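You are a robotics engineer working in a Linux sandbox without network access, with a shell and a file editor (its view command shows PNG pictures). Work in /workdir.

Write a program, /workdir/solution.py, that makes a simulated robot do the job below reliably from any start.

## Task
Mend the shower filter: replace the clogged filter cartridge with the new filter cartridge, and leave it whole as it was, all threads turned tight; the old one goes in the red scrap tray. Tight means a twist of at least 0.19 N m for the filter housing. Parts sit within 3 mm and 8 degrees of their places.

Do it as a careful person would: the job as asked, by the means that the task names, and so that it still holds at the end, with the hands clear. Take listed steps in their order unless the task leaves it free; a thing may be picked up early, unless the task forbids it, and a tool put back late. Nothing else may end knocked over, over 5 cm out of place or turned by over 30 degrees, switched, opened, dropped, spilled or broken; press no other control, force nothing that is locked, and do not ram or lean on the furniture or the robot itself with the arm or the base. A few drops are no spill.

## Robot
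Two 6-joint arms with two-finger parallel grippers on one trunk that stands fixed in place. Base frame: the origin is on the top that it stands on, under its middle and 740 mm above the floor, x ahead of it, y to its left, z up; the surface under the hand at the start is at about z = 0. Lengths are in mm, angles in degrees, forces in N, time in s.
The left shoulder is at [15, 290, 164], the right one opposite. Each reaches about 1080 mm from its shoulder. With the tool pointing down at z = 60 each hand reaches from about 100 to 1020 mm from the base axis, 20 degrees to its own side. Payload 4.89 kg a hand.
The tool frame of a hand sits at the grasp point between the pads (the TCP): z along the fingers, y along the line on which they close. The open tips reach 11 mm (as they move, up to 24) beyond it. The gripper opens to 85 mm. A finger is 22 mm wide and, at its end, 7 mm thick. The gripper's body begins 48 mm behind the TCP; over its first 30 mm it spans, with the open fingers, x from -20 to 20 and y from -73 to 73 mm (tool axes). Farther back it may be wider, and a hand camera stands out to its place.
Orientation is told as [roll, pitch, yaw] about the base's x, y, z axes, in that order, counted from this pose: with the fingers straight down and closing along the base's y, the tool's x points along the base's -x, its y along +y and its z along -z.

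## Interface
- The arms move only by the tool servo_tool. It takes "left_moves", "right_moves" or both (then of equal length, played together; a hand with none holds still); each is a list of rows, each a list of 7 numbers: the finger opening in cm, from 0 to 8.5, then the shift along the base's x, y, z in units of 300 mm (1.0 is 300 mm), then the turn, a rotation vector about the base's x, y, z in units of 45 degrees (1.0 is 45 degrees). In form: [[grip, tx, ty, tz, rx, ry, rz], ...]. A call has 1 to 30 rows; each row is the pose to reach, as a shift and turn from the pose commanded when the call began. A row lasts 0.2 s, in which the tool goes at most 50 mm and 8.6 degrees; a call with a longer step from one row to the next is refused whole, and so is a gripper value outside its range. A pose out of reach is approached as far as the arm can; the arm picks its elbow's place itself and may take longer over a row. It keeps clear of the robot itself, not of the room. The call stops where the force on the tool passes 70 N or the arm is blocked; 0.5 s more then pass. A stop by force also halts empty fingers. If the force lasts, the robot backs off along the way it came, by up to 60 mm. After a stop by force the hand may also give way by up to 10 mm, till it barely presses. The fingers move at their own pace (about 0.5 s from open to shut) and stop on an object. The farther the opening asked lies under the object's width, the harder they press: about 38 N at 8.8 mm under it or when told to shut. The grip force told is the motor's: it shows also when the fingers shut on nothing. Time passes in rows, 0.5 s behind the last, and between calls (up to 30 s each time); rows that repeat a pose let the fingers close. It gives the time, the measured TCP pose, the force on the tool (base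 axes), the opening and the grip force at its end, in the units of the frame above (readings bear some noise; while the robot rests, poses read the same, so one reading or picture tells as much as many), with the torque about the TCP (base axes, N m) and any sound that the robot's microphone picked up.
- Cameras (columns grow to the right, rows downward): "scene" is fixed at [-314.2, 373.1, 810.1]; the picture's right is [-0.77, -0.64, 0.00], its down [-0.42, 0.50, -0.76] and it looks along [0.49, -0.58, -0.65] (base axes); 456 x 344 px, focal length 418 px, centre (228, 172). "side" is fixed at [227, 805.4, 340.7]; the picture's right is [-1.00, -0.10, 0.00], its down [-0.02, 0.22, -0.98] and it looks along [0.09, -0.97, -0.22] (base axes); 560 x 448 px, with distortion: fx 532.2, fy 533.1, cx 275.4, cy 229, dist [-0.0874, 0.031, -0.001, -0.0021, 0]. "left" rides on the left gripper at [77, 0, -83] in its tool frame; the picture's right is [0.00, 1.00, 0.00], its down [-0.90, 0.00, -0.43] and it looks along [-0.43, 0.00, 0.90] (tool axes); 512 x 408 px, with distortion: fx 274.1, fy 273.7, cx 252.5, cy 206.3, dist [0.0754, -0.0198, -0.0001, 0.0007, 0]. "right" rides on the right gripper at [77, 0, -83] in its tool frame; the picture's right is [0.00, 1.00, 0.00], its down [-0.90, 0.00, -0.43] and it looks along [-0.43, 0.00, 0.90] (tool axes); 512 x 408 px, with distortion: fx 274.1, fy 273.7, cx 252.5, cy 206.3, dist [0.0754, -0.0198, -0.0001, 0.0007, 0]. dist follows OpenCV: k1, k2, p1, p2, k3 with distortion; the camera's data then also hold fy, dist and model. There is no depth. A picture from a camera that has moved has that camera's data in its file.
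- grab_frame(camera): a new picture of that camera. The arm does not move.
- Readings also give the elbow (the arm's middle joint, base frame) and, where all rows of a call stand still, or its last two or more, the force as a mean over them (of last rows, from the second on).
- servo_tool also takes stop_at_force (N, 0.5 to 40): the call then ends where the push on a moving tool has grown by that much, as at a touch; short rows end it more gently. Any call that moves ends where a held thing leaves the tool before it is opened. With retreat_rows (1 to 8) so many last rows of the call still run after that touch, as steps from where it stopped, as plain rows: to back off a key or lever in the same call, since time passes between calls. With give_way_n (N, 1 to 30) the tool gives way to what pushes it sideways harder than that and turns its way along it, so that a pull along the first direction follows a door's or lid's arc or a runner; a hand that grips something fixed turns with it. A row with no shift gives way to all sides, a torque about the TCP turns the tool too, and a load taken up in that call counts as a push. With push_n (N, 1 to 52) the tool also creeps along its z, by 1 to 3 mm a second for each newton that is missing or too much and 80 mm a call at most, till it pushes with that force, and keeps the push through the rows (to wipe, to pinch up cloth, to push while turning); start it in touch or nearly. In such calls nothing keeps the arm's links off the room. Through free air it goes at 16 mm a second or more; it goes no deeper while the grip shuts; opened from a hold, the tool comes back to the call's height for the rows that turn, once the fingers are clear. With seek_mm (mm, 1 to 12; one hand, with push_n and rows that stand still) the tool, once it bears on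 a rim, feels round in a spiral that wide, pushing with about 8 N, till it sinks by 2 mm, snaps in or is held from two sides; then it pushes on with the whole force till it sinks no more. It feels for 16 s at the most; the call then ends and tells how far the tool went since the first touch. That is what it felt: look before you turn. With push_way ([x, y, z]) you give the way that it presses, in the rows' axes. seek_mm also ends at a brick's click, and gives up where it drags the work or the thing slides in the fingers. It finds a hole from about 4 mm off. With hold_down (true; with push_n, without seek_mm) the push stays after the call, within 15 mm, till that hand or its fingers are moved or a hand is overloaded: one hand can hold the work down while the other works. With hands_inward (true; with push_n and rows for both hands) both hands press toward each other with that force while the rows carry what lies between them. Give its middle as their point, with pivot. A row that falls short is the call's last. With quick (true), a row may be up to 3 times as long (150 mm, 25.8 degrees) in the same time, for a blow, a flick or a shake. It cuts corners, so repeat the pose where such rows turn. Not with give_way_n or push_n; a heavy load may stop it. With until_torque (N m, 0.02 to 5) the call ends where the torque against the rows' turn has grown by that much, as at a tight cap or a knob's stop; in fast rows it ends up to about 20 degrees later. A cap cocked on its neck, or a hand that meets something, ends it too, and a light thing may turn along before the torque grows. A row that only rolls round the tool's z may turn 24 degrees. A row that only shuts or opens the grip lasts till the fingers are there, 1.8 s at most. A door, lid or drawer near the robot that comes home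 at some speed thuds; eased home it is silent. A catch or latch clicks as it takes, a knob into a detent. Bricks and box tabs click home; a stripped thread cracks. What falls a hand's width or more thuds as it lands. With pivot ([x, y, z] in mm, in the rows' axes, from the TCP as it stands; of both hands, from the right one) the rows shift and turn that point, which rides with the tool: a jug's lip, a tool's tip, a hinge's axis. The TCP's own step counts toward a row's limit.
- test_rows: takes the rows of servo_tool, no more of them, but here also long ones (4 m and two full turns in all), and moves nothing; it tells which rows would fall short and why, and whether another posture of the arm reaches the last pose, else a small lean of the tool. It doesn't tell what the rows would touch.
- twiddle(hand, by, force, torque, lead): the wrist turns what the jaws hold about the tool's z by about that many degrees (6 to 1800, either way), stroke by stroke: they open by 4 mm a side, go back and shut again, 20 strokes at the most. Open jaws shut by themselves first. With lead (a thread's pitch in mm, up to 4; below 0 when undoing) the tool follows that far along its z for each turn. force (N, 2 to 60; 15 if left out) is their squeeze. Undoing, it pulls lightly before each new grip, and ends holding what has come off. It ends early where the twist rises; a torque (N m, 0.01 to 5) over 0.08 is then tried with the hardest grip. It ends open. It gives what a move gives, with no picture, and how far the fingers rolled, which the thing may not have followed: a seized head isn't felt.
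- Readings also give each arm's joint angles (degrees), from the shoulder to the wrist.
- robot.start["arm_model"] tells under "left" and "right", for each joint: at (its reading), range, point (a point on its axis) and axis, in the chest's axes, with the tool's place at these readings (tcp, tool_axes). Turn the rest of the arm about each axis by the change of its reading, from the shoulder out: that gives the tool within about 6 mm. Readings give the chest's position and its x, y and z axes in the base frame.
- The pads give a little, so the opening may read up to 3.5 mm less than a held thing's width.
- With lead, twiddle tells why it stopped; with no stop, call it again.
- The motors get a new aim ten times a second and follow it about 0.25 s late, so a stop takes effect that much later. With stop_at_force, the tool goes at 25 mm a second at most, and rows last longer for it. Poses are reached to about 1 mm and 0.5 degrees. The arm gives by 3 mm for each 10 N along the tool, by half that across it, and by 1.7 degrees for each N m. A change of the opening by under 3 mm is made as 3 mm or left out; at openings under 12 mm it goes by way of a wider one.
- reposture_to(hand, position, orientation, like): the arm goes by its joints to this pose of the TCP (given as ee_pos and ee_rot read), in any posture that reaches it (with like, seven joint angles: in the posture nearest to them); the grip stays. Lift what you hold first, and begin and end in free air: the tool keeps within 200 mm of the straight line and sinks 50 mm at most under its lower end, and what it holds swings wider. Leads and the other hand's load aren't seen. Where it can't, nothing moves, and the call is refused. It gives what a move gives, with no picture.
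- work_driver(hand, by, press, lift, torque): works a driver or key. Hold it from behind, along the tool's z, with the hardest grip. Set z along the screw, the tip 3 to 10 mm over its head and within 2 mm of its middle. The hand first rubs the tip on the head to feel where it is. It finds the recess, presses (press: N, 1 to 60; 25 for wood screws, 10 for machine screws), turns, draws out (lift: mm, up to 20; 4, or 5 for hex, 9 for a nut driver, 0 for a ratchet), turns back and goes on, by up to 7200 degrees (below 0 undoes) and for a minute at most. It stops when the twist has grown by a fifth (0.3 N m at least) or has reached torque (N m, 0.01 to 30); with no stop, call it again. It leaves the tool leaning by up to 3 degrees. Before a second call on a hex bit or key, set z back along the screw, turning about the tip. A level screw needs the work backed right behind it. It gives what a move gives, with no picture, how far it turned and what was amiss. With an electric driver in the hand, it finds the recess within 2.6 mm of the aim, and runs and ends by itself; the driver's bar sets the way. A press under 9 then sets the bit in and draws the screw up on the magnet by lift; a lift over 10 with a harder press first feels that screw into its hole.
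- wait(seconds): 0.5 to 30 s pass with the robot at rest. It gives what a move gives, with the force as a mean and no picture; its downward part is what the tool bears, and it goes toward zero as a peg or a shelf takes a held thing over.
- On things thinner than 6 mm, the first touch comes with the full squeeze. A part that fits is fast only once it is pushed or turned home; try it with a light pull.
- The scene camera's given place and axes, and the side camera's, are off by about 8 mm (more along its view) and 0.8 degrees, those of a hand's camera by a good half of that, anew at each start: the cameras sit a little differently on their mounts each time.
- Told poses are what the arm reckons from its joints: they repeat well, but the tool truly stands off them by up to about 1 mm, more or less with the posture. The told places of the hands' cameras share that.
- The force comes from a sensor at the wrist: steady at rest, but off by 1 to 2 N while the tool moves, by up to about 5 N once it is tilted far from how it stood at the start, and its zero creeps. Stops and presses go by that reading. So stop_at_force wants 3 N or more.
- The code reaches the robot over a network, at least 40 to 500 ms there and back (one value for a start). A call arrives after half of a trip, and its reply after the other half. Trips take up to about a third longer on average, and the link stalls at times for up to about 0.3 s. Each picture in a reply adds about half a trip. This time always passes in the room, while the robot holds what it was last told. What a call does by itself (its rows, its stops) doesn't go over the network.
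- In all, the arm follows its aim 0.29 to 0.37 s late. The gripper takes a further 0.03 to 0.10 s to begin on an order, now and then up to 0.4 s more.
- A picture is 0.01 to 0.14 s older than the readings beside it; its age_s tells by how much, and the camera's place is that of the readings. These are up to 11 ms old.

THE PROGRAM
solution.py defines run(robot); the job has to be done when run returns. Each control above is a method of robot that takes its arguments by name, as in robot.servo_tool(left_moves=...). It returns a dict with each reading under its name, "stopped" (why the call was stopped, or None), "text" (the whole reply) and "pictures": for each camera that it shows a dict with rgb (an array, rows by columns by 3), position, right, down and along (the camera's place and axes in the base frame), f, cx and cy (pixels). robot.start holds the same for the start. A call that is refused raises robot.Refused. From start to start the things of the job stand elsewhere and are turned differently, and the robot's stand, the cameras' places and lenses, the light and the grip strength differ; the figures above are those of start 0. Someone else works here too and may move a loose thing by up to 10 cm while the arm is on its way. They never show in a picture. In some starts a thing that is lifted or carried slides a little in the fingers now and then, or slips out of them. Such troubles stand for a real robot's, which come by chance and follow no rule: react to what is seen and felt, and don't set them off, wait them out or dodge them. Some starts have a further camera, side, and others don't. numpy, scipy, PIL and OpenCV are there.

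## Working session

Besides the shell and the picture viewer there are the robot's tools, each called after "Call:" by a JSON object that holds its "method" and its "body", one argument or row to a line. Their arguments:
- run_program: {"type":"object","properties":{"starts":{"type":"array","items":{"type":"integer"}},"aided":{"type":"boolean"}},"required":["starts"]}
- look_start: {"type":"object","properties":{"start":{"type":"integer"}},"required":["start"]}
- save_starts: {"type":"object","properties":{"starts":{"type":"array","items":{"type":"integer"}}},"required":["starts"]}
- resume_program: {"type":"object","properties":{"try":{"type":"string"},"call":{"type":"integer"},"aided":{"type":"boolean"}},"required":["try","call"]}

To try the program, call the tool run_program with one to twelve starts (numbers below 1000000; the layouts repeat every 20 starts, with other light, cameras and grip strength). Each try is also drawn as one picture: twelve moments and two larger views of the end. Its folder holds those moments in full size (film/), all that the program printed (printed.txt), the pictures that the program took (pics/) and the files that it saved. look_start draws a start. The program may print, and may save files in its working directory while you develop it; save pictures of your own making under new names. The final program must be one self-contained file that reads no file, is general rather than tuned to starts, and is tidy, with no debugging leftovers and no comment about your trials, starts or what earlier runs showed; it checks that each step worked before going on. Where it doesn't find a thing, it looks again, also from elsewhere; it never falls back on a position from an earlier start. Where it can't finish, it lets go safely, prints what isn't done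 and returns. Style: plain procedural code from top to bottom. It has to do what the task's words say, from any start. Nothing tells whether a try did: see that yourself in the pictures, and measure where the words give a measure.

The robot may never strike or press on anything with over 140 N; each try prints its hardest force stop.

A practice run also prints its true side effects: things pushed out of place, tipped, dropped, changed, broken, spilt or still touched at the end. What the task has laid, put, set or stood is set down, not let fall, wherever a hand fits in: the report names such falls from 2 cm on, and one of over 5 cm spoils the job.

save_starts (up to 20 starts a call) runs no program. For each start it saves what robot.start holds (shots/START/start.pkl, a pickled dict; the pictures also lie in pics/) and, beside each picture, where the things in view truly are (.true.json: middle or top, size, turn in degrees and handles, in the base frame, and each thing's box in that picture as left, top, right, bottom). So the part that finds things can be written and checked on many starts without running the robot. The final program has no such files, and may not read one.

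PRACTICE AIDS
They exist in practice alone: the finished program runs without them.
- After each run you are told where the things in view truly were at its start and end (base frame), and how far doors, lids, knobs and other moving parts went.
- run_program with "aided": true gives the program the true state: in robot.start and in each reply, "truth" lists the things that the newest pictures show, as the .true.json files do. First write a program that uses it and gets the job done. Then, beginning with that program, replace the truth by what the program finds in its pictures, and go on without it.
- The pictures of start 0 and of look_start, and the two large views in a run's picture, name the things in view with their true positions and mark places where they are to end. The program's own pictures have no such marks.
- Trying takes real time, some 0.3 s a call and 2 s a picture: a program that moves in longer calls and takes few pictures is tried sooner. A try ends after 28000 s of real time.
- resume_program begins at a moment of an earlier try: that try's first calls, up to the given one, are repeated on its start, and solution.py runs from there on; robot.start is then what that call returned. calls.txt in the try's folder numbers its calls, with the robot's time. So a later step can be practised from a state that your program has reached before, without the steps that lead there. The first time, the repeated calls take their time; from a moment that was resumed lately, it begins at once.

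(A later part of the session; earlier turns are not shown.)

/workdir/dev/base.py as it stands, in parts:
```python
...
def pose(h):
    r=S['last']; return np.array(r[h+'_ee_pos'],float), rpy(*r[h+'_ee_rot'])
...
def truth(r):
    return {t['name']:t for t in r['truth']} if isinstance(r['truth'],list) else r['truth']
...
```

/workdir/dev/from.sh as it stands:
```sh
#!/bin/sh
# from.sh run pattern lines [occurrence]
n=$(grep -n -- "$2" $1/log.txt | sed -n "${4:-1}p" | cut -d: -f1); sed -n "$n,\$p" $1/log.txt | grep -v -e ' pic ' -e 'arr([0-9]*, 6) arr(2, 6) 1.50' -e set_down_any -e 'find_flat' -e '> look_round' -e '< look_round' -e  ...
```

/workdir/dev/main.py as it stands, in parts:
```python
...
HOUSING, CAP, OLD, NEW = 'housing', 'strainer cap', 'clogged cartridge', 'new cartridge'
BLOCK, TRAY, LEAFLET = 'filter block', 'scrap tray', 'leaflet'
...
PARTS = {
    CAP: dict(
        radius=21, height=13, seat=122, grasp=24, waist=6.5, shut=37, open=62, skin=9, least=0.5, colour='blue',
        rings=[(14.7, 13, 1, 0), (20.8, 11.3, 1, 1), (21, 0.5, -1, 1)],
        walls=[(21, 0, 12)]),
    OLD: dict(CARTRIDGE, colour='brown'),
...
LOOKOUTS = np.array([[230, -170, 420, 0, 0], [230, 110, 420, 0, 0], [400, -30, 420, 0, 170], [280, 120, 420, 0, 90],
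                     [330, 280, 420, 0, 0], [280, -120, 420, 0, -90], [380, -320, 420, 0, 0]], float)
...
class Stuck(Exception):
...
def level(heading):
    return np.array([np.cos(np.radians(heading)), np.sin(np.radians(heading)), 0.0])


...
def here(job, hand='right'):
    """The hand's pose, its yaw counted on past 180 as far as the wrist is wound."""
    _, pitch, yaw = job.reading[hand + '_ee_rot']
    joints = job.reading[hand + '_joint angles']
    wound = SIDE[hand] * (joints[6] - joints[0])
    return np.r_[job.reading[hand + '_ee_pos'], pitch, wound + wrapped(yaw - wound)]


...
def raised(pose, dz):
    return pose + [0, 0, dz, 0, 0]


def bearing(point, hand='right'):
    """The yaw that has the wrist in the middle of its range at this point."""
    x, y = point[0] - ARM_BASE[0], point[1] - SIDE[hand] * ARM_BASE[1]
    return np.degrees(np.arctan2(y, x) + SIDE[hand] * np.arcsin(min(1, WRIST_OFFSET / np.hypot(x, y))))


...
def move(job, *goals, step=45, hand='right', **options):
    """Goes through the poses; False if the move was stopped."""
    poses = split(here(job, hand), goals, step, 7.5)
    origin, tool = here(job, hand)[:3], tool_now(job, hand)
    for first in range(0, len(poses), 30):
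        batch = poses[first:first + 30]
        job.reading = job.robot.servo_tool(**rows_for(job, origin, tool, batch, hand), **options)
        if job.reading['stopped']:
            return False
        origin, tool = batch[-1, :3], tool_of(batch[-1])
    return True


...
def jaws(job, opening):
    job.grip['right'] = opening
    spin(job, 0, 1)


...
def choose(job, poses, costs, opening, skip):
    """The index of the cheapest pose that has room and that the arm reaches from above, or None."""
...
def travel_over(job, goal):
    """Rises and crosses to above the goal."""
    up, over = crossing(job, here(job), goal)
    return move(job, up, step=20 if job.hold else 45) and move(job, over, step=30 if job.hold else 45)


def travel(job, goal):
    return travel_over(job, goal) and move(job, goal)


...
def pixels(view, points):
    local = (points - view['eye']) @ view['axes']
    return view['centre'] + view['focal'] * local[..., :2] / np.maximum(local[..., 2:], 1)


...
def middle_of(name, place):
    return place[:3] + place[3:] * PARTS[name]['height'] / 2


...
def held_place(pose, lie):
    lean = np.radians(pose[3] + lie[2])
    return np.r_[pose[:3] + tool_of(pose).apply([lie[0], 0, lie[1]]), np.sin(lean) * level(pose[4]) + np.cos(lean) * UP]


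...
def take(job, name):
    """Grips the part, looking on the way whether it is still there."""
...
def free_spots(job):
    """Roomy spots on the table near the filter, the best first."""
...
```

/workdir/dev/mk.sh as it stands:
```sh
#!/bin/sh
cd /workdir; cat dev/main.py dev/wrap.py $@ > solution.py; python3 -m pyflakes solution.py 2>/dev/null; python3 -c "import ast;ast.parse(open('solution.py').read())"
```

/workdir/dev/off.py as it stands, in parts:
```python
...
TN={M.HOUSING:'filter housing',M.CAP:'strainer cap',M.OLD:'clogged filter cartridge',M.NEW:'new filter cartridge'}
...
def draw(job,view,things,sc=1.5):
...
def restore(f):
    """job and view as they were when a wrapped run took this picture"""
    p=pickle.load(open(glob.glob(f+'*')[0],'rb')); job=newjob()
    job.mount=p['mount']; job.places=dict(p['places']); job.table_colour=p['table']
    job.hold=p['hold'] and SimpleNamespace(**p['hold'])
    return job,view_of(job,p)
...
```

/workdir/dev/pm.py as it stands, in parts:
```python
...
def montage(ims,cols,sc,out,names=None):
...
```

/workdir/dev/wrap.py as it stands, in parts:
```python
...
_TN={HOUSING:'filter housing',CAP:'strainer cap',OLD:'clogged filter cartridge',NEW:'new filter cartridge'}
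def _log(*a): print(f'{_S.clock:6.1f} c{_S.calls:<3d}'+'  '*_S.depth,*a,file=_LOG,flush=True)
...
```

```bash
cd /workdir; python3 dev/sum.py 'runs/019*' | sed -e 's/stopped in row [0-9]* (right hand): //g' -e 's/the force on the tool changed by as much as was asked; the commanded pose now/F/g' -e 's/servo_tool //g' | cut -c1-1500
```

```text
runs/019_start24 1001.7 s: cal err [ 0.5 -0.4 0. ] | search new 0.73 err [-0.2 -0.2 -0.8] tilt 0/0 | T:hou |  144.5 c64 STOP {} the held thing left the tool; the commanded pose is now the measured one [254.7, 19.9, 240.0] [0.2, -0.3, -0. |  144.5 c64 < put -> False  | T:hou | T:str |  334.2 c159 INJECT slip ('strainer cap', True) 0.18 [233.2 -0.4 180.3 -0.1 151.5] |  335.8 c160 SOUND ['heard: thud'] |  338.7 c162 < put -> False  | search strainer 0.94 err [ 0.4 0.1 -1.4] tilt 1/0 | T:clo | T:new |  463.0 c232 INJECT slip ('new cartridge', False) 0.07 [318. 74.9 190.1 -0.1 15. ] |  467.5 c235 < put -> False  | search new 0.74 err [ 1.2 0.4 -1.4] tilt 89/90 | T:new | lie [45.8 12.6 88.9] err [ 1.6 0.7 -0.8] 89/90 | T:new | slant 60.00 |  596.9 c304 STOP {} the held thing left the tool; the commanded pose is now the measured one [270.6, 175.7, 133.4] [0.2, 0.7, -0 |  596.9 c304 < put -> False  | search new 0.73 err [ 0.2 0.9 -1.4] tilt 90/90 | T:new | slant 60.00 | lie [-39.7 35.2 -60.1] err [-0.1 -1.3 -1.9] 0/1 | T:new | T:str | high 5.06 | T:hou | tq -0.25

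runs/019_start25 798.3 s: cal err [ 0.2 -0.1 0. ] | search new 0.85 err [-0.5 -0.6 -1.5] tilt 1/0 | T:hou | T:str | T:clo |  247.5 c141 INJECT slip ('clogged cartridge', True) 0.13 [336.6 42.6 190.7 -0.3 0. ] |  251.4 c144 < put -> False  | search clogged 0.56 err [ -0.1 3.3 -13.3] tilt 87/119 | search clogged 0.56 err [ 0.3 1.1 -15.6] tilt 94/119 | T:clo |  320.1 c187 < take -> False  | search clogged 0.57 err [ -0.5 3.3 -14.1] tilt 87/119 | search clogged 0.57 err [ 0.5 1. -15.8] tilt 94/119 | T:clo |  388.7 c229 < take -> False  | search clogged 0.57 err [ -0.1 3.4 -15.1] tilt 88/119 | search clogged 0.55 err [ 0.8 0.8 -14.4] tilt 95/119 | T:clo |  457.2 c271 < take -> False  | search clogged 0.57 err [ -0.5 3.3 -14.9] tilt 88/119 | search clogged 0.55 err [ 0.8 0.1 -16.6] tilt 97/119 | T:clo |  526.2 c313 < take -> False  | search clogged 0.58 err [ -0.4 3.8 -13.8] tilt 86/119 | search clogged 0.55 err [ 4.3 -2.1 -15.5] tilt 94/119 | T:clo |  595.6 c355 < take -> False  | search clogged 0.57 err [ 0.1 3.5 -14. ] tilt 87/119 | search clogged 0.58 err [ 0.4 1.1 -15.4] tilt 94/119 | T:clo |  663.4 c397 < take -> False  | search clogged 0.55 err [ -0.3 3.5 -15. ] tilt 88/119 | search clogged 0.57 err [ 3.6 -2.5 -14.2] tilt 95/119 | T:clo |  732.9 c439 < take -> False  | search clogged 0.58 err [ -0.7 4.2 -14.5] tilt 85/119 | search clogged 0.56 err [ 3.9 -2.1 -14. ] tilt 96/119

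runs/019_start26 1090.8 s: cal err [0.6 0.8 0. ] | search new 0.79 err [ 0.2 0.8 -0.8] tilt 0/0 | T:hou |  125.6 c65 INJECT slip ('housing', True) 0.14 [287.1 -78.2 240. 0.1 189.5] |  129.1 c68 < put -> False  | search housing 0.32 err [-2.7 -1.2 -9. ] tilt 86/115 | search housing 0.43 err [ 1. -0.1 -4.5] tilt 95/115 | T:str |  215.4 c124 INJECT slip ('strainer cap', False) 0.5 [ 305.1 -240. 164.8 0.2 -60. ] |  216.7 c125 SOUND ['heard: thud'] |  218.9 c127 < put -> False  | search strainer 0.93 err [ 0.5 1. -1.1] tilt 0/0 | search housing 0.30 err [-2.2 -1.7 -8.8] tilt 84/115 | search housing 0.45 err [ 0.8 -0.2 -5.8] tilt 94/115 | T:clo |  299.4 c178 STOP {} the held thing left the tool; the commanded pose is now the measured one [305.5, -79.6, 188.7] [-0.2, -0.6,  |  299.4 c178 < put -> False  | search housing 0.34 err [-2.2 -1.3 -9.4] tilt 85/115 | search housing 0.42 err [ 1.2 -0.4 -5.5] tilt 95/115 | T:clo | T:new | T:str | T:hou |  560.7 c352 < take -> False  | search housing 0.36 err [ -6.8 -0.8 -10.4] tilt 95/115 | search housing 0.43 err [-0.5 -0.2 -7.7] tilt 90/115 | T:hou | slant 75.00 |  626.4 c394 < take -> False  | search housing 0.30 err [ -3.3 -1.1 -13.6] tilt 89/115 | search housing 0.45 err [ 1. -0.3 -5.8] tilt 94/115 | T:hou |  693.1 c436 < take -> False  | search housing 0.31 err [ -2.9 -1.8 -11.6] tilt 87/115 | search housing 0.44 err [ 0.3 -0.2 -7.4] tilt 93/115 | T:hou |  760.6 c478 < take -> False  | search housing 0.34 err [ -2.1 -1.4 -10.3] tilt 85/

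runs/019_start27 839.6 s: cal err [0.6 0.5 0. ] | search new 0.81 err [ 1. -0.3 -2.4] tilt 1/0 | T:hou | lie [ 0. 76. 0.] err [ 1.7 -0. 2.2] 0/0 | high 2.20 | T:str |  199.6 c103 INJECT slip ('strainer cap', True) 0.94 [147.5 -83. 179.7 0. -84.6] |  201.1 c104 SOUND ['heard: thud'] |  203.7 c106 < put -> False  | search strainer 0.92 err [ 0.1 0.9 -3.3] tilt 179/180 | T:clo |  257.3 c138 INJECT slip ('clogged cartridge', True) 0.57 [177.4 95.2 189.6 0.1 164.9] |  261.4 c141 SOUND ['heard: thud'] |  261.4 c141 < put -> False  |  262.8 c142 SOUND ['heard: thud']

runs/019_start29 690.0 s: cal err [0.4 0.5 0. ] | search new 0.75 err [-0.1 -0.5 -1. ] tilt 2/0 | T:hou | T:str | T:clo |  216.9 c141 INJECT slip ('clogged cartridge', True) 0.11 [241.8 -0.6 189.9 0.1 -0.4] |  220.6 c144 < put -> False  | search clogged 0.77 err [ 0.9 0.5 -1.2] tilt 90/90 | T:clo | lie [46.3 11.8 90.2] err [-0.3 -0.3 -0.8] 90/90 | T:new | slant 30.00 |  317.3 c236 INJECT slip ('new cartridge', False) 0.06 [ 168. -253.5 170.4 29.8 14.7] |  318.5 c237 SOUND ['heard: thud'] |  320.6 c239 < put -> False  | search new 0.72 err [ 0.6 0.5 -0.7] tilt 89/90 | T:new | slant -35.00 | lie [ 38.3 -13.3 123.9] err [-1.1 -1.4 0.2] 89/90 | T:new | lie [-46.8 12.9 -89.3] err [ 0.4 0.5 -0.3] 89/90 | T:new | lie [-46.1 11.8 -90. ] err [ 0.4 0.7 -0.7] 90/90 | T:new | lie [-46. 12.3 -89.8] err [ 0.2 0.8 -1.3] 90/90 | T:new | lie [-45.2 13. -89.4] err [ 0.6 0.2 -0.7] 90/90 | T:new | lie [-46.1 12.3 -89.6] err [ 0.7 0.3 -0.7] 90/90 | T:new | lie [-46. 11.8 -90.1] err [ 0.2 0.3 -1.5] 90/90

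runs/019_start30 665.1 s: cal err [-0.1 -0.5 0. ] | search new 0.73 err [-0.6 -0.8 -1.6] tilt 1/0 | T:hou | T:str |  176.0 c108 INJECT slip ('strainer cap', False) 0.15 [335.2 15. 176.2 -0.2 0.2] |  177.1 c109 SOUND ['heard: thud'] |  179.1 c111 < put -> False  | search strainer 0.92 err [-1.3 -0.3 0.5] tilt 0/0 | T:clo | T:new |  270.0 c181 INJECT slip ('new cartridge', False) 0.62 [ 282.4 -201.3 190.2 0.1 -0.2] |  273.0 c184 < put -> False  | search new 0.72 err [-0.7 -1.8 -2. ] tilt 89/90 | T:new |  311.1 c214 < take -> False  | search new 0.72 err [-0.6 -1.6 -1.2] tilt 88/90 | T:new | lie [-46.2 13.5 -88.6] err [-0.2 -0.5 -1.3] 89/90 | high -2.17 | T:new | slant -35.00 | lie [26.6 50.5 35. ] err [-0.5 -1.2 0.3] 0/0 | T:new | T:str | high 5.40 | T:hou | tq -0.2

runs/019_start31 946.2 s: cal err [0.4 0.1 0. ] | search new 0.81 err [ 0.6 -0.8 -1.2] tilt 2/0 | T:hou |  127.8 c65 INJECT slip ('housing', True) 0.07 [346.7 -79.3 240.3 -0.2 183.8] |  131.3 c68 < put -> False  | search housing 0.34 err [ 3.6 -8.9 -7.4] tilt 91/91 | search housing 0.41 err [ 4.9 -6.3 -1.4] tilt 87/91 | T:str | lie [-0. 25. 0.4] err [ 0.7 -0.4 -2.3] 0/7 | T:clo |  269.4 c158 STOP {} the held thing left the tool; the commanded pose is now the measured one [295.4, 94.0, 190.2] [0.2, -0.2, 0. |  269.4 c158 SOUND ['heard: thud'] |  269.4 c158 < put -> False  | search clogged 0.83 err [ 0.7 -0.5 -1.4] tilt 1/0 | T:clo | T:new | T:str |  415.6 c262 < take -> False  | search strainer 0.92 err [-0.1 -0.7 -1.6] tilt 1/0 | T:str | high 5.79 | T:hou | slant -35.00 |  501.2 c323 < take -> False  | search housing 0.34 err [10. 17.7 -4.5] tilt 89/91 | search housing 0.33 err [ 4.1 -3.5 0.8] tilt 91/91 | T:hou | slant 60.00 |  592.5 c376 INJECT slip ('housing', False) 0.18 [139.1 -37.1 190. -14.9 177.3] |  593.7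 c377 SOUND ['heard: thud'] |  596.0 c379 < put -> False  | search housing 0.40 err [ 0.2 -0.7 -0.4] tilt 92/91 | search housing 0.23 err [-15. -2.8 -0. ] tilt 92/91 | search housing 0.40 err [ 0.3 -0.6 -0.3] tilt 92/91 | search housing 0.26 err [-14.7 -0.7 -0. ] tilt 91/91 | search housing 0.40 err [ 0.5 -0.6 -0.4] tilt 92/91 | search housing 0.22 err [-30.5 19.5 -3.2] tilt 91/91 | T:hou |  790.1 c477 < take -> False  | T:hou |  817.6 c494 < take -> False  | T:hou |

runs/019_start35 511.1 s: cal err [-0.2 0.2 0. ] | search new 0.81 err [-1.1 -1.4 -0.7] tilt 2/0 | T:hou |  128.0 c65 INJECT slip ('housing', True) 0.26 [269.5 -30.1 239.3 0. 198.8] |  131.6 c68 SOUND ['heard: thud, thud'] |  131.6 c68 < put -> False  | T:hou |  201.2 c106 < take -> False  | T:hou |  228.7 c123 < take -> False  | T:hou |  255.9 c140 < take -> False  | T:hou |  283.5 c157 < take -> False  | T:hou |  310.4 c174 < take -> False 

runs/019_start40 556.0 s: cal err [0.4 0.6 0. ] | search new 0.76 err [ 0.4 0.5 -2. ] tilt 2/0 | T:hou |  138.6 c70 INJECT slip ('housing', False) 0.51 [ 274.8 -240. 220.1 0. 175.2] |  139.9 c71 SOUND ['heard: thud'] |  142.4 c73 < put -> False  | search housing 0.67 err [ 1.1 1. -2.4] tilt 1/0 | T:str |  203.5 c109 INJECT slip ('strainer cap', False) 0.84 [350.2 194.3 155.3 0.1 60.1] |  204.8 c110 SOUND ['heard: thud'] |  207.3 c112 < put -> False  | search strainer 0.91 err [-0.9 1.5 -0.2] tilt 0/0 | T:clo | T:new | T:str | T:hou | tq -0.24

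runs/019_start42 802.0 s: cal err [ 0.9 -0.4 0. ] | search new 0.75 err [ 1.7 -1.9 -0.8] tilt 1/0 | T:hou | T:str |  198.0 c104 INJECT slip ('strainer cap', True) 0.07 [362.2 58.1 179.4 0.1 3.4] |  201.8 c107 < put -> False  | search strainer 0.93 err [ 1.8 -1.4 -0.5] tilt 179/180 | T:clo | T:new |  312.8 c177 INJECT slip ('new cartridge', False) 0.11 [323.6 -51.6 190.1 0.3 0.2] |  314.2 c178 SOUND ['heard: thud'] |  316.7 c180 < put -> False  | search new 0.76 err [ 1.3 -0.6 -1.1] tilt 0/0 | T:new | T:str | slant -35.00 | lie [ -3.2 14.6 124.8] err [ 1. 0.6 -0.3] 90/90 | T:str | slant 60.00 | lie [ -5.7 15.4 -59.7] err [0.7 0. 2.3] 0/0 | high 21.21 |  502.8 c295 < put -> False  | lie [ -5.7 15.4 -59.7] err [ 1.5 -0.2 2.8] 1/0 | high 21.71 |  517.8 c304 < put -> False  | lie [ -5.7 15.4 -59.7] err [0.4 0.7 2.6] 0/0 | T:str | high 5.90 | T:hou | tq -0.21

runs/019_start48 631.0 s: cal err [-0.2 -0.1 0. ] | search new 0.82 err [-0.1 -0.5 -2.1] tilt 1/0 | T:hou | high 2.10 | T:str |  202.6 c107 INJECT slip ('strainer cap', False) 0.31 [245.1 89.9 171.2 0. 29.7] |  204.0 c108 SOUND ['heard: thud'] |  206.6 c110 < put -> False  | search strainer 0.94 err [-0.1 0.3 -2. ] tilt 1/0 | T:clo | T:new |  317.9 c180 INJECT slip ('new cartridge', False) 0.33 [ 262.2 -134.6 189.9 -0.1 0.1] |  319.3 c181 SOUND ['heard: thud'] |  321.9 c183 < put -> False  | search new 0.83 err [-0.1 -0.9 -1.4] tilt 1/0 | T:new | T:str | T:hou | tq -0.19

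runs/019_start54 553.1 s: cal err [-0.5 0.3 0. ] | search new 0.84 err [-0.7 -1.5 -0.4] tilt 3/0 | T:hou |  141.7 c70 INJECT slip ('housing', False) 0.04 [ 320.1 -314.5 238.8 -0.1 168.9] |  143.1 c71 SOUND ['heard: thud'] |  145.5 c73 < put -> False  | search housing 0.64 err [-0.3 -2. -3.6] tilt 1/0 | T:str |  201.3 c105 INJECT slip ('strainer cap', True) 0.51 [ 181.1 -131.7 179.5 -0.1 26.3] |  202.7 c106 SOUND ['heard: thud'] |  205.1 c108 < put -> False  | search strainer 0.94 err [-0.8 -0.1 -0.7] tilt 0/0 | T:clo | T:new | T:str | T:hou | tq -0.19
```

```bash
cd /workdir && W=170 sh dev/from.sh runs/019_start35 "INJECT" 26; grep -h "housing arr(156" runs/019_start35/log.txt runs/019_start31/log.txt | cut -c1-170 | head -30;  W=170 sh dev/from.sh runs/019_start29 "> take  new" 30 3
```

```text
c65 INJECT slip ('housing', True) 0.26 [269.5 -30.1 239.3 0. 198.8]
c68 SOUND ['heard: thud, thud']
c68 < put -> False 
c69 = open_up -> None at [268.9 -30.5 269.4 -0.1 198.8] op 76.5
c84 = bm 3v housing [] 2.50 S -> (None, 0) 
c89 = bm 4v housing [] 2.50 S -> (None, 0) 
c94 = bm 5v housing [] 2.50 S -> (None, 0) 
c99 > take housing
c99 > unscrew 
c106 = close_on housing -> False at [ 304.9 -29.4 138.2 -0.1 -109.2] op 76.5
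c106 < unscrew -> False 
c106 < take -> False 
c116 > take housing
c116 > unscrew 
c123 = close_on housing -> False at [ 305. -29.7 137.4 0. -108.9] op 76.5
c123 < unscrew -> False 
c123 < take -> False 
c133 > take housing
c133 > unscrew 
c140 = close_on housing -> False at [ 305. -29.8 137.7 0. -109. ] op 76.8
c140 < unscrew -> False 
c140 < take -> False 
c150 > take housing
c150 > unscrew 
c157 = close_on housing -> False at [ 304.7 -29.6 137.7 -0.3 -108.9] op 76.5
c157 < unscrew -> False 
 158.2 c84      = best_match 3v housing arr(156, 6) arr(6, 6) 1.50 -> ([299.86 -29.99  61.35  -0.02  -0.01   1.  ], 0.40) err [ 66.7 107.6 820.3] tilt 1/91 cpu 1.0
 166.7 c89      = best_match 4v housing arr(156, 6) arr(6, 6) 1.50 -> ([299.01 -30.8   60.99  -0.01   0.     1.  ], 0.43) err [ 66.5 107.4 820. ] tilt 1/91 cpu 1.4
 176.2 c94      = best_match 5v housing arr(156, 6) arr(6, 6) 1.50 -> ([304.93 -23.63  61.61  -0.    -0.     1.  ], 0.44) err [ 72.7 114.3 820.6] tilt 0/91 cpu 1.7
 186.2 c99      = best_match 6v housing arr(156, 6) arr(6, 6) 1.50 -> ([301.81 -33.36  62.22  -0.02   0.01   1.  ], 0.57) err [ 68.9 104.9 821.2] tilt 1/91 cpu 3.0
 333.6 c189     = best_match 3v housing arr(156, 6) arr(6, 6) 1.50 -> ([300.25 -29.66  61.84  -0.02  -0.01   1.  ], 0.38) err [ 67.2 107.8 820.8] tilt 1/91 
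 342.6 c194     = best_match 4v housing arr(156, 6) arr(6, 6) 1.50 -> ([305.69 -23.55  61.78  -0.01  -0.     1.  ], 0.43) err [ 73.3 114.2 820.8] tilt 1/91 cpu 1.5
 352.7 c199     = best_match 5v housing arr(156, 6) arr(6, 6) 1.50 -> ([304.31 -22.83  61.21   0.01  -0.01   1.  ], 0.45) err [ 72.7 114.6 820.2] tilt 1/91 cpu 1.5
 362.3 c204     = best_match 6v housing arr(156, 6) arr(6, 6) 1.50 -> ([301.97 -33.17  62.34  -0.01   0.     1.  ], 0.53) err [ 69.6 104.9 821.3] tilt 0/91 cpu 2.2
 373.2 c209     = best_match 7v housing arr(156, 6) arr(6, 6) 1.50 -> ([301.81 -33.11  62.42  -0.01   0.     1.  ], 0.53) err [ 69.4 104.9 821.4] tilt 0/91 cpu 2.9
 399.0 c224     = best_match 3v housing arr(156, 6) arr(6, 6) 1.50 -> ([299.6  -29.93  60.75  -0.01   0.01   1.  ], 0.41) err [ 67.  108.5 819.7] tilt 1/91 cpu 1.1
 407.6 c229     = best_match 4v housing arr(156, 6) arr(6, 6) 1.50 -> ([306.09 -24.7   63.58  -0.03   0.01   1.  ], 0.44) err [ 72.5 113.7 822.5] tilt 2/91 cpu 1.2
 417.1 c234     = best_match 5v housing arr(156, 6) arr(6, 6) 1.50 -> ([304.51 -23.28  61.46   0.    -0.01   1.  ], 0.47) err [ 72.6 114.3 820.5] tilt 0/91 cpu 1.3
 426.6 c239     = best_match 6v housing arr(156, 6) arr(6, 6) 1.50 -> ([298.46 -30.81  62.12  -0.01   0.01   1.  ], 0.53) err [ 66.2 107.7 821.1] tilt 1/91 cpu 3.0
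 438.3 c244     = best_match 7v housing arr(156, 6) arr(6, 6) 1.50 -> ([298.42 -30.52  62.25  -0.01   0.01   1.  ], 0.52) err [ 66.1 107.9 821.3] tilt 1/91 cpu 3.4
 464.6 c259     = best_match 3v housing arr(156, 6) arr(6, 6) 1.50 -> ([299.77 -29.85  61.54  -0.02   0.     1.  ], 0.40) err [ 67.  108.2 820.5] tilt 1/91 cpu 1.0
 473.2 c264     = best_match 4v housing arr(156, 6) arr(6, 6) 1.50 -> ([306.06 -24.68  62.41  -0.03   0.01   1.  ], 0.43) err [ 72.8 113.7 821.4] tilt 2/91 cpu 1.3
 482.4 c269     = best_match 5v housing arr(156, 6) arr(6, 6) 1.50 -> ([304.79 -23.25  60.88  -0.    -0.01   1.  ], 0.47) err [ 72.7 114.4 819.9] tilt 0/91 cpu 1.7
 492.7 c274     = best_match 6v housing arr(156, 6) arr(6, 6) 1.50 -> ([301.92 -33.3   61.95  -0.     0.01   1.  ], 0.55) err [ 69.8 105.  820.9] tilt 0/91 cpu 2.8
 504.1 c279     = best_match 7v housing arr(156, 6) arr(6, 6) 1.50 -> ([301.81 -33.23  61.81  -0.     0.     1.  ], 0.55) err [ 69.6 105.  820.8] tilt 0/91 cpu 2.7
 157.3 c84      = best_match 3v housing arr(156, 6) arr(6, 6) 1.50 -> ([353.1  -84.83  65.17   0.     0.02   1.  ], 0.39) err [253.1 -47.   84.2] tilt 1/91 cpu 1.1
 523.3 c338       = best_match 3v housing arr(156, 6) arr(6, 6) 1.50 -> ([350.6  -79.58  61.12  -0.02   0.01   1.  ], 0.45) err [249.5 -42.3  80.1] tilt 1/91 cpu 1.1
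 621.9 c395       = best_match 3v housing arr(156, 6) arr(6, 6) 1.50 -> ([351.14 -79.57  60.89  -0.03   0.     1.  ], 0.46) err [219.7 -41.3  79.9] tilt 2/91 cpu 1.0
 671.9 c420       = best_match 4v housing arr(156, 6) arr(6, 6) 1.50 -> ([351.14 -79.57  60.89  -0.03   0.     1.  ], 0.46) err [219.7 -41.3  79.9] tilt 2/91 cpu 1.4
 723.7 c445       = best_match 5v housing arr(156, 6) arr(6, 6) 1.50 -> ([350.02 -79.71  61.54  -0.02   0.01   1.  ], 0.45) err [219.2 -41.4  80.5] tilt 1/91 cpu 1.8
 776.7 c470       = best_match 6v housing arr(156, 6) arr(6, 6) 1.50 -> ([348.39 -79.54  61.85  -0.01   0.     1.  ], 0.60) err [218.1 -41.3  80.9] tilt 0/91 cpu 2.2
c295 > take new
c299 = plan_grasp new -> ([ 256.6 -182.5 32.2 0. 37.4], 0.00) 
c304 = bm 1v new 1 -> ([ 293.75 -153.89 19.79 -0.79 -0.61 0.01], 0.83) err [-0. 0.8 -0.9] tilt 89/90 
c308 = bm 1v new 1 -> ([ 293.83 -153.8 19.79 -0.79 -0.61 0.01], 0.80) err [ 0.1 0.9 -0.9] tilt 89/90 
c310 = close_on new 0.00 -> True at [ 256.8 -182.5 32.5 -0.2 37.4] op 40.3
c310 < take -> True 
c310 > put table
c311 = plan_put table -> ([ 260. -180. 0.], 37.40) 
c315 = check_lie view -> None [-46.8 12.9 -89.3]err [ 0.4 0.5 -0.3] tilt 89/90 pitch 0.0 
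c319 STOP {'stop_at_force': 4} row 7 [254.8, -184.1, 32.4] [0.3, 0.1, 0.8] [0.02, -0.03, -0.01]
c319 = lower [ 254.6 -184.1 33.9 0. 37.4] -> -1.47 at [ 254.8 -184.1 32.4 -0.2 37.4] op 40.3
c320 = open_up -> None at [ 254.8 -184.1 32.4 -0.2 37.4] op 66.0
c325 = bm 2v new 1 -> ([ 292.02 -155.52 19.5 -0.79 -0.61 0. ], 0.81) err [ 0.3 0.1 -1.4] tilt 90/90 
c325 < inspect -> True 
c325 < put -> True 
c335 > take new
c339 = plan_grasp new -> ([ 255.5 -183.5 31.7 0. 37.5], 0.00) 
c344 = bm 1v new 1 -> ([ 291.84 -155.78 19.5 -0.79 -0.61 0. ], 0.84) err [ 0.1 -0.1 -1.4] tilt 90/90 
c348 = bm 1v new 1 -> ([ 292.28 -155.47 19.5 -0.79 -0.61 0. ], 0.81) err [ 0.6 0.2 -1.4] tilt 90/90 
c350 = close_on new 0.00 -> True at [ 255.9 -183.7 31.5 0.2 37.5] op 40.1
c350 < take -> True 
c350 > put table
c351 = plan_put table -> ([ 260. -180. 0.], 37.50) 
c355 = check_lie view -> None [-46.1 11.8 -90. ]err [ 0.4 0.7 -0.7] tilt 90/90 pitch 0.0 
c359 STOP {'stop_at_force': 4} row 6 [255.2, -183.9, 31.8] [0.4, 0.4, 0.9] [-0.02, 0.02, 0.02]
c359 = lower [ 255.2 -183.7 32.8 0. 37.5] -> -1.04 at [ 255.2 -183.9 31.8 0.2 37.5] op 40.1
c360 = open_up -> None at [ 255.2 -183.9 31.8 0.2 37.5] op 66.0
c365 = bm 2v new 1 -> ([ 291.06 -156.06 19.7 -0.79 -0.61 0. ], 0.82) err [ 0.3 0.6 -1.1] tilt 90/90 
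c365 < inspect -> True 
c365 < put -> True cpu 1.1
```

```bash
cd /workdir && grep -A32 "held thing left" runs/019_start24/log.txt | head -36 | grep -v " pic " | cut -c1-190
```

```text
 144.5 c64      STOP servo_tool {} stopped in row 5 (right hand): the held thing left the tool; the commanded pose is now the measured one [254.7, 19.9, 240.0] [0.2, -0.3, -0.2] [0.05, 0.03,
 144.5 c64    < put  -> False  
 144.5 c64    > set_down_anywhere 
 146.3 c65      = open_up  -> None at [254.8  20.  240.    0.1 200. ] op 76.6 gf 0.1 F [0.3, -0.4, -0.3] M -0.03 
 146.3 c65    < set_down_anywhere  -> None  
 146.3 c65    > look_round 
 164.5 c75      = find_flat 2v scrap tray [105.  237.5 -94. ] 115 arr(9,) -> [105.  237.5 -92. ]  
 164.5 c75      = best_match 1v strainer cap arr(553, 6) arr(2, 6) 1.50 -> ([261.33  35.53 122.     0.     0.     1.  ], 0.01) err [ 6.3 16.5  0.5] tilt 0/0 
 164.5 c75      = best_match 1v strainer cap arr(553, 6) arr(2, 6) 1.50 -> ([265.44  11.18 122.     0.     0.     1.  ], 0.01) err [10.4 -7.8  0.5] tilt 0/0 
 164.5 c75      = best_match 1v new cartridge arr(553, 6) arr(2, 6) 1.50 -> ([292.96  78.15   0.     0.     0.     1.  ], 0.38) err [-31.    3.2   0. ] tilt 0/0 
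 164.5 c75      = best_match 1v new cartridge arr(553, 6) arr(2, 6) 1.50 -> ([323.31  74.8    0.     0.     0.     1.  ], 0.81) err [-0.7 -0.2  0. ] tilt 0/0 
 175.9 c80      = best_match 1v strainer cap arr(553, 6) arr(2, 6) 1.50 -> ([261.33  35.53 122.     0.     0.     1.  ], 0.01) err [ 6.3 16.5  0.5] tilt 0/0 
 175.9 c80      = best_match 1v strainer cap arr(553, 6) arr(2, 6) 1.50 -> ([265.44  11.18 122.     0.     0.     1.  ], 0.01) err [10.4 -7.8  0.5] tilt 0/0 
 175.9 c80      = best_match 1v strainer cap arr(553, 6) arr(2, 6) 1.50 -> ([241.75  29.14 122.     0.     0.     1.  ], 0.01) err [-13.3  10.1   0.5] tilt 0/0 
 175.9 c80      = best_match 3v strainer cap arr(156, 6) arr(6, 6) 1.50 -> ([259.18  19.93 144.56  -0.    -0.03   1.  ], 0.01) err [ 4.2  0.7 23.1] tilt 2/0 
 175.9 c80      = best_match 3v strainer cap [] arr(6, 6) 2.50 {'fits': 10} -> (None, 0)  
 175.9 c80      = best_match 3v housing arr(156, 6) arr(6, 6) 1.50 -> ([254.71  20.6   69.53   0.01  -0.01   1.  ], 0.75) err [ 0.2  0.1 -1.5] tilt 1/0 cpu 1.1
 187.5 c85      = best_match 4v strainer cap [] arr(6, 6) 2.50 {'fits': 10} -> (None, 0)  
 197.0 c90      = best_match 5v strainer cap [] arr(6, 6) 2.50 {'fits': 10} -> (None, 0)  
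 206.9 c95      = best_match 6v strainer cap [] arr(6, 6) 2.50 {'fits': 10} -> (None, 0)  
 217.0 c100     = best_match 7v strainer cap [] arr(6, 6) 2.50 {'fits': 10} -> (None, 0)  
 217.0 c100   < look_round  -> None filter  [255.5  19.6  -0. ] ; leaflet [431.5 -21.   -7. ] ; clogged [255.5  19.6  50. ] err [0.5 0.6 0. ] tilt 0/0; scrap t [105.  237.5 -92. ] ; new car 
 217.0 c100   > take  housing
 217.0 c100     > unscrew 
 232.8 c106       = close_on  housing -> True at [ 255.    19.9  145.5   -0.2 -100.3] op 55.1 gf 23.0 F [-2.0, 0.8, 2.5] M 0.0 
 238.6 c108       STOP servo_tool {'stop_at_force': 6} stopped in row 3 (right hand): the force on the tool changed by as much as was asked; the commanded pose now l [255.7, 20.3, 150.0] [-0
--
 596.9 c304       STOP servo_tool {} stopped in row 6 (right hand): the held thing left the tool; the commanded pose is now the measured one [270.6, 175.7, 133.4] [0.2, 0.7, -0.8] [-0.14, 0.
 596.9 c304     < put  -> False  
```

```bash
cd /workdir && cat dev/sets.py; for r in 25 26 31; do echo == $r; grep -n "pic\|fits" runs/019_start$r/log.txt | awk '/fits/{print last; print} {last=$0}' | cut -c1-170 | head -14; done
```

```text
from off import *
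cal=pickle.load(open('dev/cal.pkl','rb'))
def true_of(views,n,t):
    P=M.PARTS[n]; mid=np.array(t['centre'],float)
    if t['tilt']<20: pl=np.r_[mid-M.UP*P['height']/2,M.UP]
    elif t['tilt']>160: pl=np.r_[mid+M.UP*P['height']/2,-M.UP]
    else:
        pls=np.array([np.r_[mid-P['height']/2*M.level(h),M.level(h)] for h in range(0,360,3)])
        pl=pls[M.scores(views,n,pls,1.5).argmax()]
    return M.fit(views,n,pl,M.ANY_WAY*0.1)
def build():
    S=[]
    for r in ('102','109','113'):
        run='runs/012_start'+r; ps=load(run); job=newjob(); view_of(job,ps[0]); job.mount=np.array(cal[run][:6])
        far=[view_of(job,p) for p in ps[16:19]]; near=[view_of(job,p) for p in ps[19:]]
        for k,n in enumerate((M.HOUSING,M.CAP,M.OLD)):
            t=ps[18]['truth'][TN[n]]; nv=near[2*k:2*k+2]; pl=true_of(far+nv,n,t)
            S.append((r,n,t['tilt'],'far',far,pl))
            for v in nv: S.append((r,n,t['tilt'],'near',[v],pl))
    vs=[restore('runs/014_start8/p%02d_'%k)[1] for k in (45,46,47)]
    S.append(('8',M.HOUSING,91,'far',vs,true_of(vs,M.HOUSING,vs[0]['p']['truth']['filter housing'])))
    for r in (1,2,7,8,9,15):
        fs=sorted(glob.glob(f'runs/014_start{r}/p*take.pkl'))
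        for f in fs[4:6]+fs[8:10]:
            job,v=restore(f[:-4]); c=M.here(job)
            n=min((n for n in M.PARTS if n in job.places),key=lambda n:np.linalg.norm(job.places[n][:2]-c[:2]))
            S.append((str(r),n,0,'near',[v],true_of([v],n,v['p']['truth'][TN[n]])))
    return S
== 25
13:  80.9 c42    pic 9 [355.9  20.  137.8] [0.3, 0.0, -108.1]
19:  80.9 c42      = best_match 3v new cartridge arr(12183, 6) arr(6, 6) 2.50 {'fits': 10} -> ([ 262.21 -198.32   -1.54    0.01    0.02    1.  ], 0.85) err [-0.5 -0.6 -1.
118: 275.3 c160     pic 26 [399.6 -29.7 420.2] [0.1, 0.4, 170.0]
120: 275.3 c160     = best_match 3v clogged cartridge arr(6854, 6) arr(6, 6) 2.50 {'fits': 10} -> ([275.28  91.27  18.81  -0.66   0.75   0.05], 0.56) err [ -0.1   3.3 -13
124: 309.0 c180     pic 30 [258.4  77.6 199.9] [-0.1, -0.2, -77.4]
125: 309.0 c180     = best_match 4v clogged cartridge arr(5377, 6) arr(6, 6) 2.50 {'fits': 10} -> ([276.66  90.02  20.98  -0.68   0.73  -0.06], 0.56) err [  0.3   1.1 -15
139: 343.8 c202     pic 34 [400.3 -30.4 419.7] [-0.1, 0.4, 170.1]
141: 343.8 c202     = best_match 3v clogged cartridge arr(6738, 6) arr(6, 6) 2.50 {'fits': 10} -> ([274.84  91.24  17.9   -0.66   0.75   0.05], 0.57) err [ -0.5   3.3 -14
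145: 377.5 c222     pic 38 [257.9  77.2 200.3] [0.0, -0.2, -77.3]
146: 377.5 c222     = best_match 4v clogged cartridge arr(5377, 6) arr(6, 6) 2.50 {'fits': 10} -> ([276.57  89.65  20.97  -0.68   0.73  -0.07], 0.57) err [  0.5   1.  -15
160: 412.8 c244     pic 42 [400.  -30.  420.6] [0.4, -0.2, 170.3]
162: 412.8 c244     = best_match 3v clogged cartridge arr(6877, 6) arr(6, 6) 2.50 {'fits': 10} -> ([275.38  91.45  17.75  -0.66   0.75   0.03], 0.57) err [ -0.1   3.4 -15
166: 445.8 c264     pic 46 [258.8  77.8 199.6] [-0.3, 0.0, -77.8]
167: 445.8 c264     = best_match 4v clogged cartridge arr(5388, 6) arr(6, 6) 2.50 {'fits': 10} -> ([276.58  89.29  23.17  -0.67   0.74  -0.09], 0.55) err [  0.8   0.8 -14
== 26
13:  75.7 c42    pic 9 [305.8 -79.5 137.8] [-0.3, 0.3, -114.2]
19:  75.7 c42      = best_match 3v new cartridge arr(8754, 6) arr(6, 6) 2.50 {'fits': 10} -> ([268.19  32.82  -0.78   0.     0.     1.  ], 0.79) err [ 0.2  0.8 -0.8] tilt
50: 154.8 c84      pic 12 [399.6 -30.1 420.1] [-0.3, 0.1, 169.7]
52: 154.8 c84      = best_match 3v housing arr(7569, 6) arr(6, 6) 2.50 {'fits': 10} -> ([165.61 -49.88  24.25   0.97  -0.22   0.08], 0.32) err [-2.7 -1.2 -9. ] tilt 86/11
56: 188.2 c104     pic 16 [ 214.4 -105.1  199.9] [0.1, 0.1, -87.8]
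57: 188.2 c104     = best_match 4v housing arr(4641, 6) arr(6, 6) 2.50 {'fits': 10} -> ([263.17 -67.27  36.38  -0.98   0.17  -0.08], 0.43) err [ 1.  -0.1 -4.5] tilt 95/11
87: 241.5 c143     pic 22 [399.9 -29.7 419.7] [-0.1, 0.3, 170.1]
92: 241.5 c143     = best_match 3v strainer cap arr(6528, 6) arr(6, 6) 2.50 {'fits': 10} -> ([ 303.51 -239.98   -1.55   -0.01    0.      1.  ], 0.93) err [ 0.5  1.  -1.1]
92: 241.5 c143     = best_match 3v strainer cap arr(6528, 6) arr(6, 6) 2.50 {'fits': 10} -> ([ 303.51 -239.98   -1.55   -0.01    0.      1.  ], 0.93) err [ 0.5  1.  -1.1]
94: 241.5 c143     = best_match 3v housing arr(7565, 6) arr(6, 6) 2.50 {'fits': 10} -> ([165.97 -51.24  23.45   0.98  -0.2    0.1 ], 0.30) err [-2.2 -1.7 -8.8] tilt 84/11
98: 278.3 c163     pic 26 [ 214.9 -105.1  200.6] [-0.2, 0.2, -87.9]
99: 278.3 c163     = best_match 4v housing arr(4433, 6) arr(6, 6) 2.50 {'fits': 10} -> ([262.89 -67.74  34.8   -0.98   0.18  -0.08], 0.45) err [ 0.8 -0.2 -5.8] tilt 94/11
126: 323.4 c194     pic 31 [399.8 -29.5 420.2] [0.0, 0.3, 169.9]
132: 323.4 c194     = best_match 3v housing arr(7508, 6) arr(6, 6) 2.50 {'fits': 10} -> ([166.16 -49.89  22.98   0.97  -0.22   0.1 ], 0.34) err [-2.2 -1.3 -9.4] tilt 85/1
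== 31
13:  76.7 c42    pic 9 [355.8 -79.9 138.1] [-0.2, 0.1, -118.2]
19:  76.7 c42      = best_match 3v new cartridge arr(14105, 6) arr(6, 6) 2.50 {'fits': 10} -> ([ 361.99 -241.84   -1.2    -0.01    0.03    1.  ], 0.81) err [ 0.6 -0.8 -1.
50: 157.3 c84      pic 12 [399.9 -29.7 419.8] [0.1, 0.2, 170.2]
52: 157.3 c84      = best_match 3v housing arr(7793, 6) arr(6, 6) 2.50 {'fits': 10} -> ([147.32 -26.13  22.36  -0.91  -0.41  -0.02], 0.34) err [ 3.6 -8.9 -7.4] tilt 91/91
56: 191.6 c104     pic 16 [117.3 -88.3 200.4] [0.4, 0.2, -72.1]
57: 191.6 c104     = best_match 4v housing arr(4798, 6) arr(6, 6) 2.50 {'fits': 10} -> ([ 58.01 -53.28  24.66   0.98   0.21   0.06], 0.41) err [ 4.9 -6.3 -1.4] tilt 87/91
118: 292.3 c174     pic 28 [399.9 -30.2 420.5] [0.0, -0.1, 170.0]
120: 292.3 c174     = best_match 3v clogged cartridge arr(7547, 6) arr(6, 6) 2.50 {'fits': 10} -> ([310.21  78.39  -1.35  -0.01   0.     1.  ], 0.83) err [ 0.7 -0.5 -1.4]
206: 437.9 c277       pic 47 [400.2 -29.7 420. ] [0.0, -0.2, 170.2]
208: 437.9 c277       = best_match 3v strainer cap arr(5210, 6) arr(6, 6) 2.50 {'fits': 10} -> ([261.01 -43.58  -2.05  -0.01  -0.01   1.  ], 0.92) err [-0.1 -0.7 -1.6] ti
254: 523.3 c338       pic 58 [400.1 -30.1 420.1] [0.3, 0.3, 169.9]
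256: 523.3 c338       = best_match 3v housing arr(8366, 6) arr(6, 6) 2.50 {'fits': 10} -> ([157.1  -28.71  23.62  -0.98   0.2    0.02], 0.34) err [10.  17.7 -4.5] tilt 89
260: 557.6 c358       pic 62 [124.7 -61.6 200. ] [0.4, 0.1, -71.1]
261: 557.6 c358       = best_match 4v housing arr(5305, 6) arr(6, 6) 2.50 {'fits': 10} -> ([ 56.97 -49.51  30.68   0.98   0.19  -0.02], 0.33) err [ 4.1 -3.5  0.8] tilt 91
```

```bash
cd /workdir && cat > dev/t19.py <<'E'
from sets import *
def crops(run,ks,n,things=(),sc=3,half=60):
    ims=[]
    for k in ks:
        job,v=restore(run+'/p%02d_'%k); t=v['p']['truth'][TN[n]]; mid=np.array(t['centre'],float)
        uv=M.pixels(v,mid); im=draw(job,v,[(n,p) for p in things],sc); H=half*sc
        im=cv2.copyMakeBorder(im,H,H,H,H,0); u=(np.clip(uv,0,[511,407])*sc).astype(int)+H
        ims.append(im[u[1]-H:u[1]+H,u[0]-H:u[0]+H])
    return ims
if __name__=='__main__':
    ims=crops('runs/019_start25',range(27,31),M.OLD,half=70)+crops('runs/019_start26',range(13,17),M.HOUSING,half=70)+crops('runs/019_start31',range(13,17),M.HOUSING,half=70)
    montage(ims,4,0.85,'pics/m.png')
E
python3 dev/t19.py
```

```text
(no output)
```

View /workdir/pics/m.png

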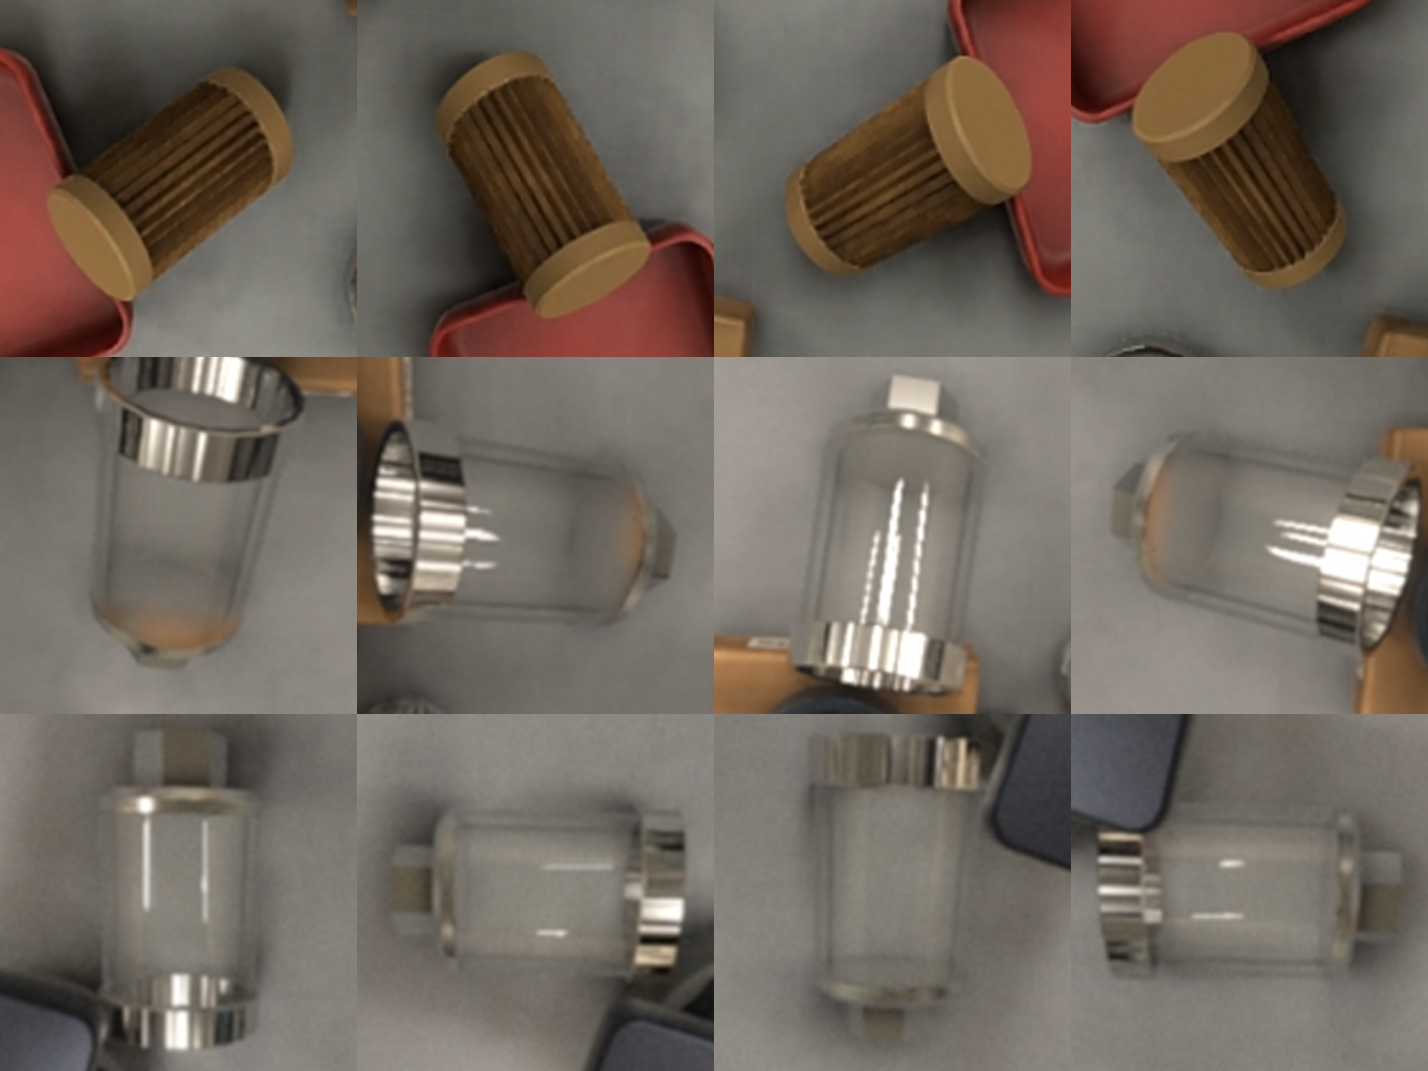

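```bash
cd /workdir && cat > dev/inj_collect.py <<'E'
import os as _os
_rng=np.random.default_rng(int.from_bytes(_os.urandom(4),'little'))
def _tagged(tag,f,*a):
    _S.stack.append(tag); r=f(*a); _S.stack.pop(); return r
def transfer(job,name,where):
    if name!=HOUSING: return
    for n in (HOUSING,CAP,OLD,NEW):
        try:
            if not (n in job.places and take(job,n)): continue
        except Stuck: continue
        for _ in range(40):
            k=_rng.uniform(); d=level(_rng.uniform(0,360))
            spot=job.places[BLOCK][:2]+d[:2]*_rng.uniform(70,100) if k<.4 else job.places[TRAY][:2]+d[:2]*_rng.uniform(40,90) if k<.65 else free_spots(job)[_rng.integers(4)][:2]
            if any(np.linalg.norm(spot-s)<85 for s in _S.spots): continue
            pitch=_rng.choice([-30,-15,20,35]); pose=np.array([*spot,135 if n!=CAP else 100,pitch,bearing(spot)+_rng.uniform(-150,150)])
            foot=held_place(pose,job.hold.lie); pose[:2]+=spot-middle_of(n,foot)[:2]
            if choose(job,pose[None],np.zeros(1),85,[]) is not None: break
        _S.spots.append(spot); _log('INJECT drop',n,pose)
        if travel_over(job,pose): move(job,pose,step=10,stop_at_force=6)
        job.hold=None; jaws(job,85); move(job,raised(here(job),80))
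    job.robot.wait(seconds=3)
    for p in LOOKOUTS[:5]: travel(job,p); _tagged('far',look,job)
    for n in PARTS:
        c=np.array(_S.truth[_TN[n]]['centre'],float)
        if c[2]>0: _tagged('near'+n[:3],look_closely,job,c+_rng.normal(0,6,3),[200]*4)
    raise Stuck('collected')
_S.spots=[]
E
sh dev/mk.sh dev/inj_collect.py
```

```text
(no output)
```

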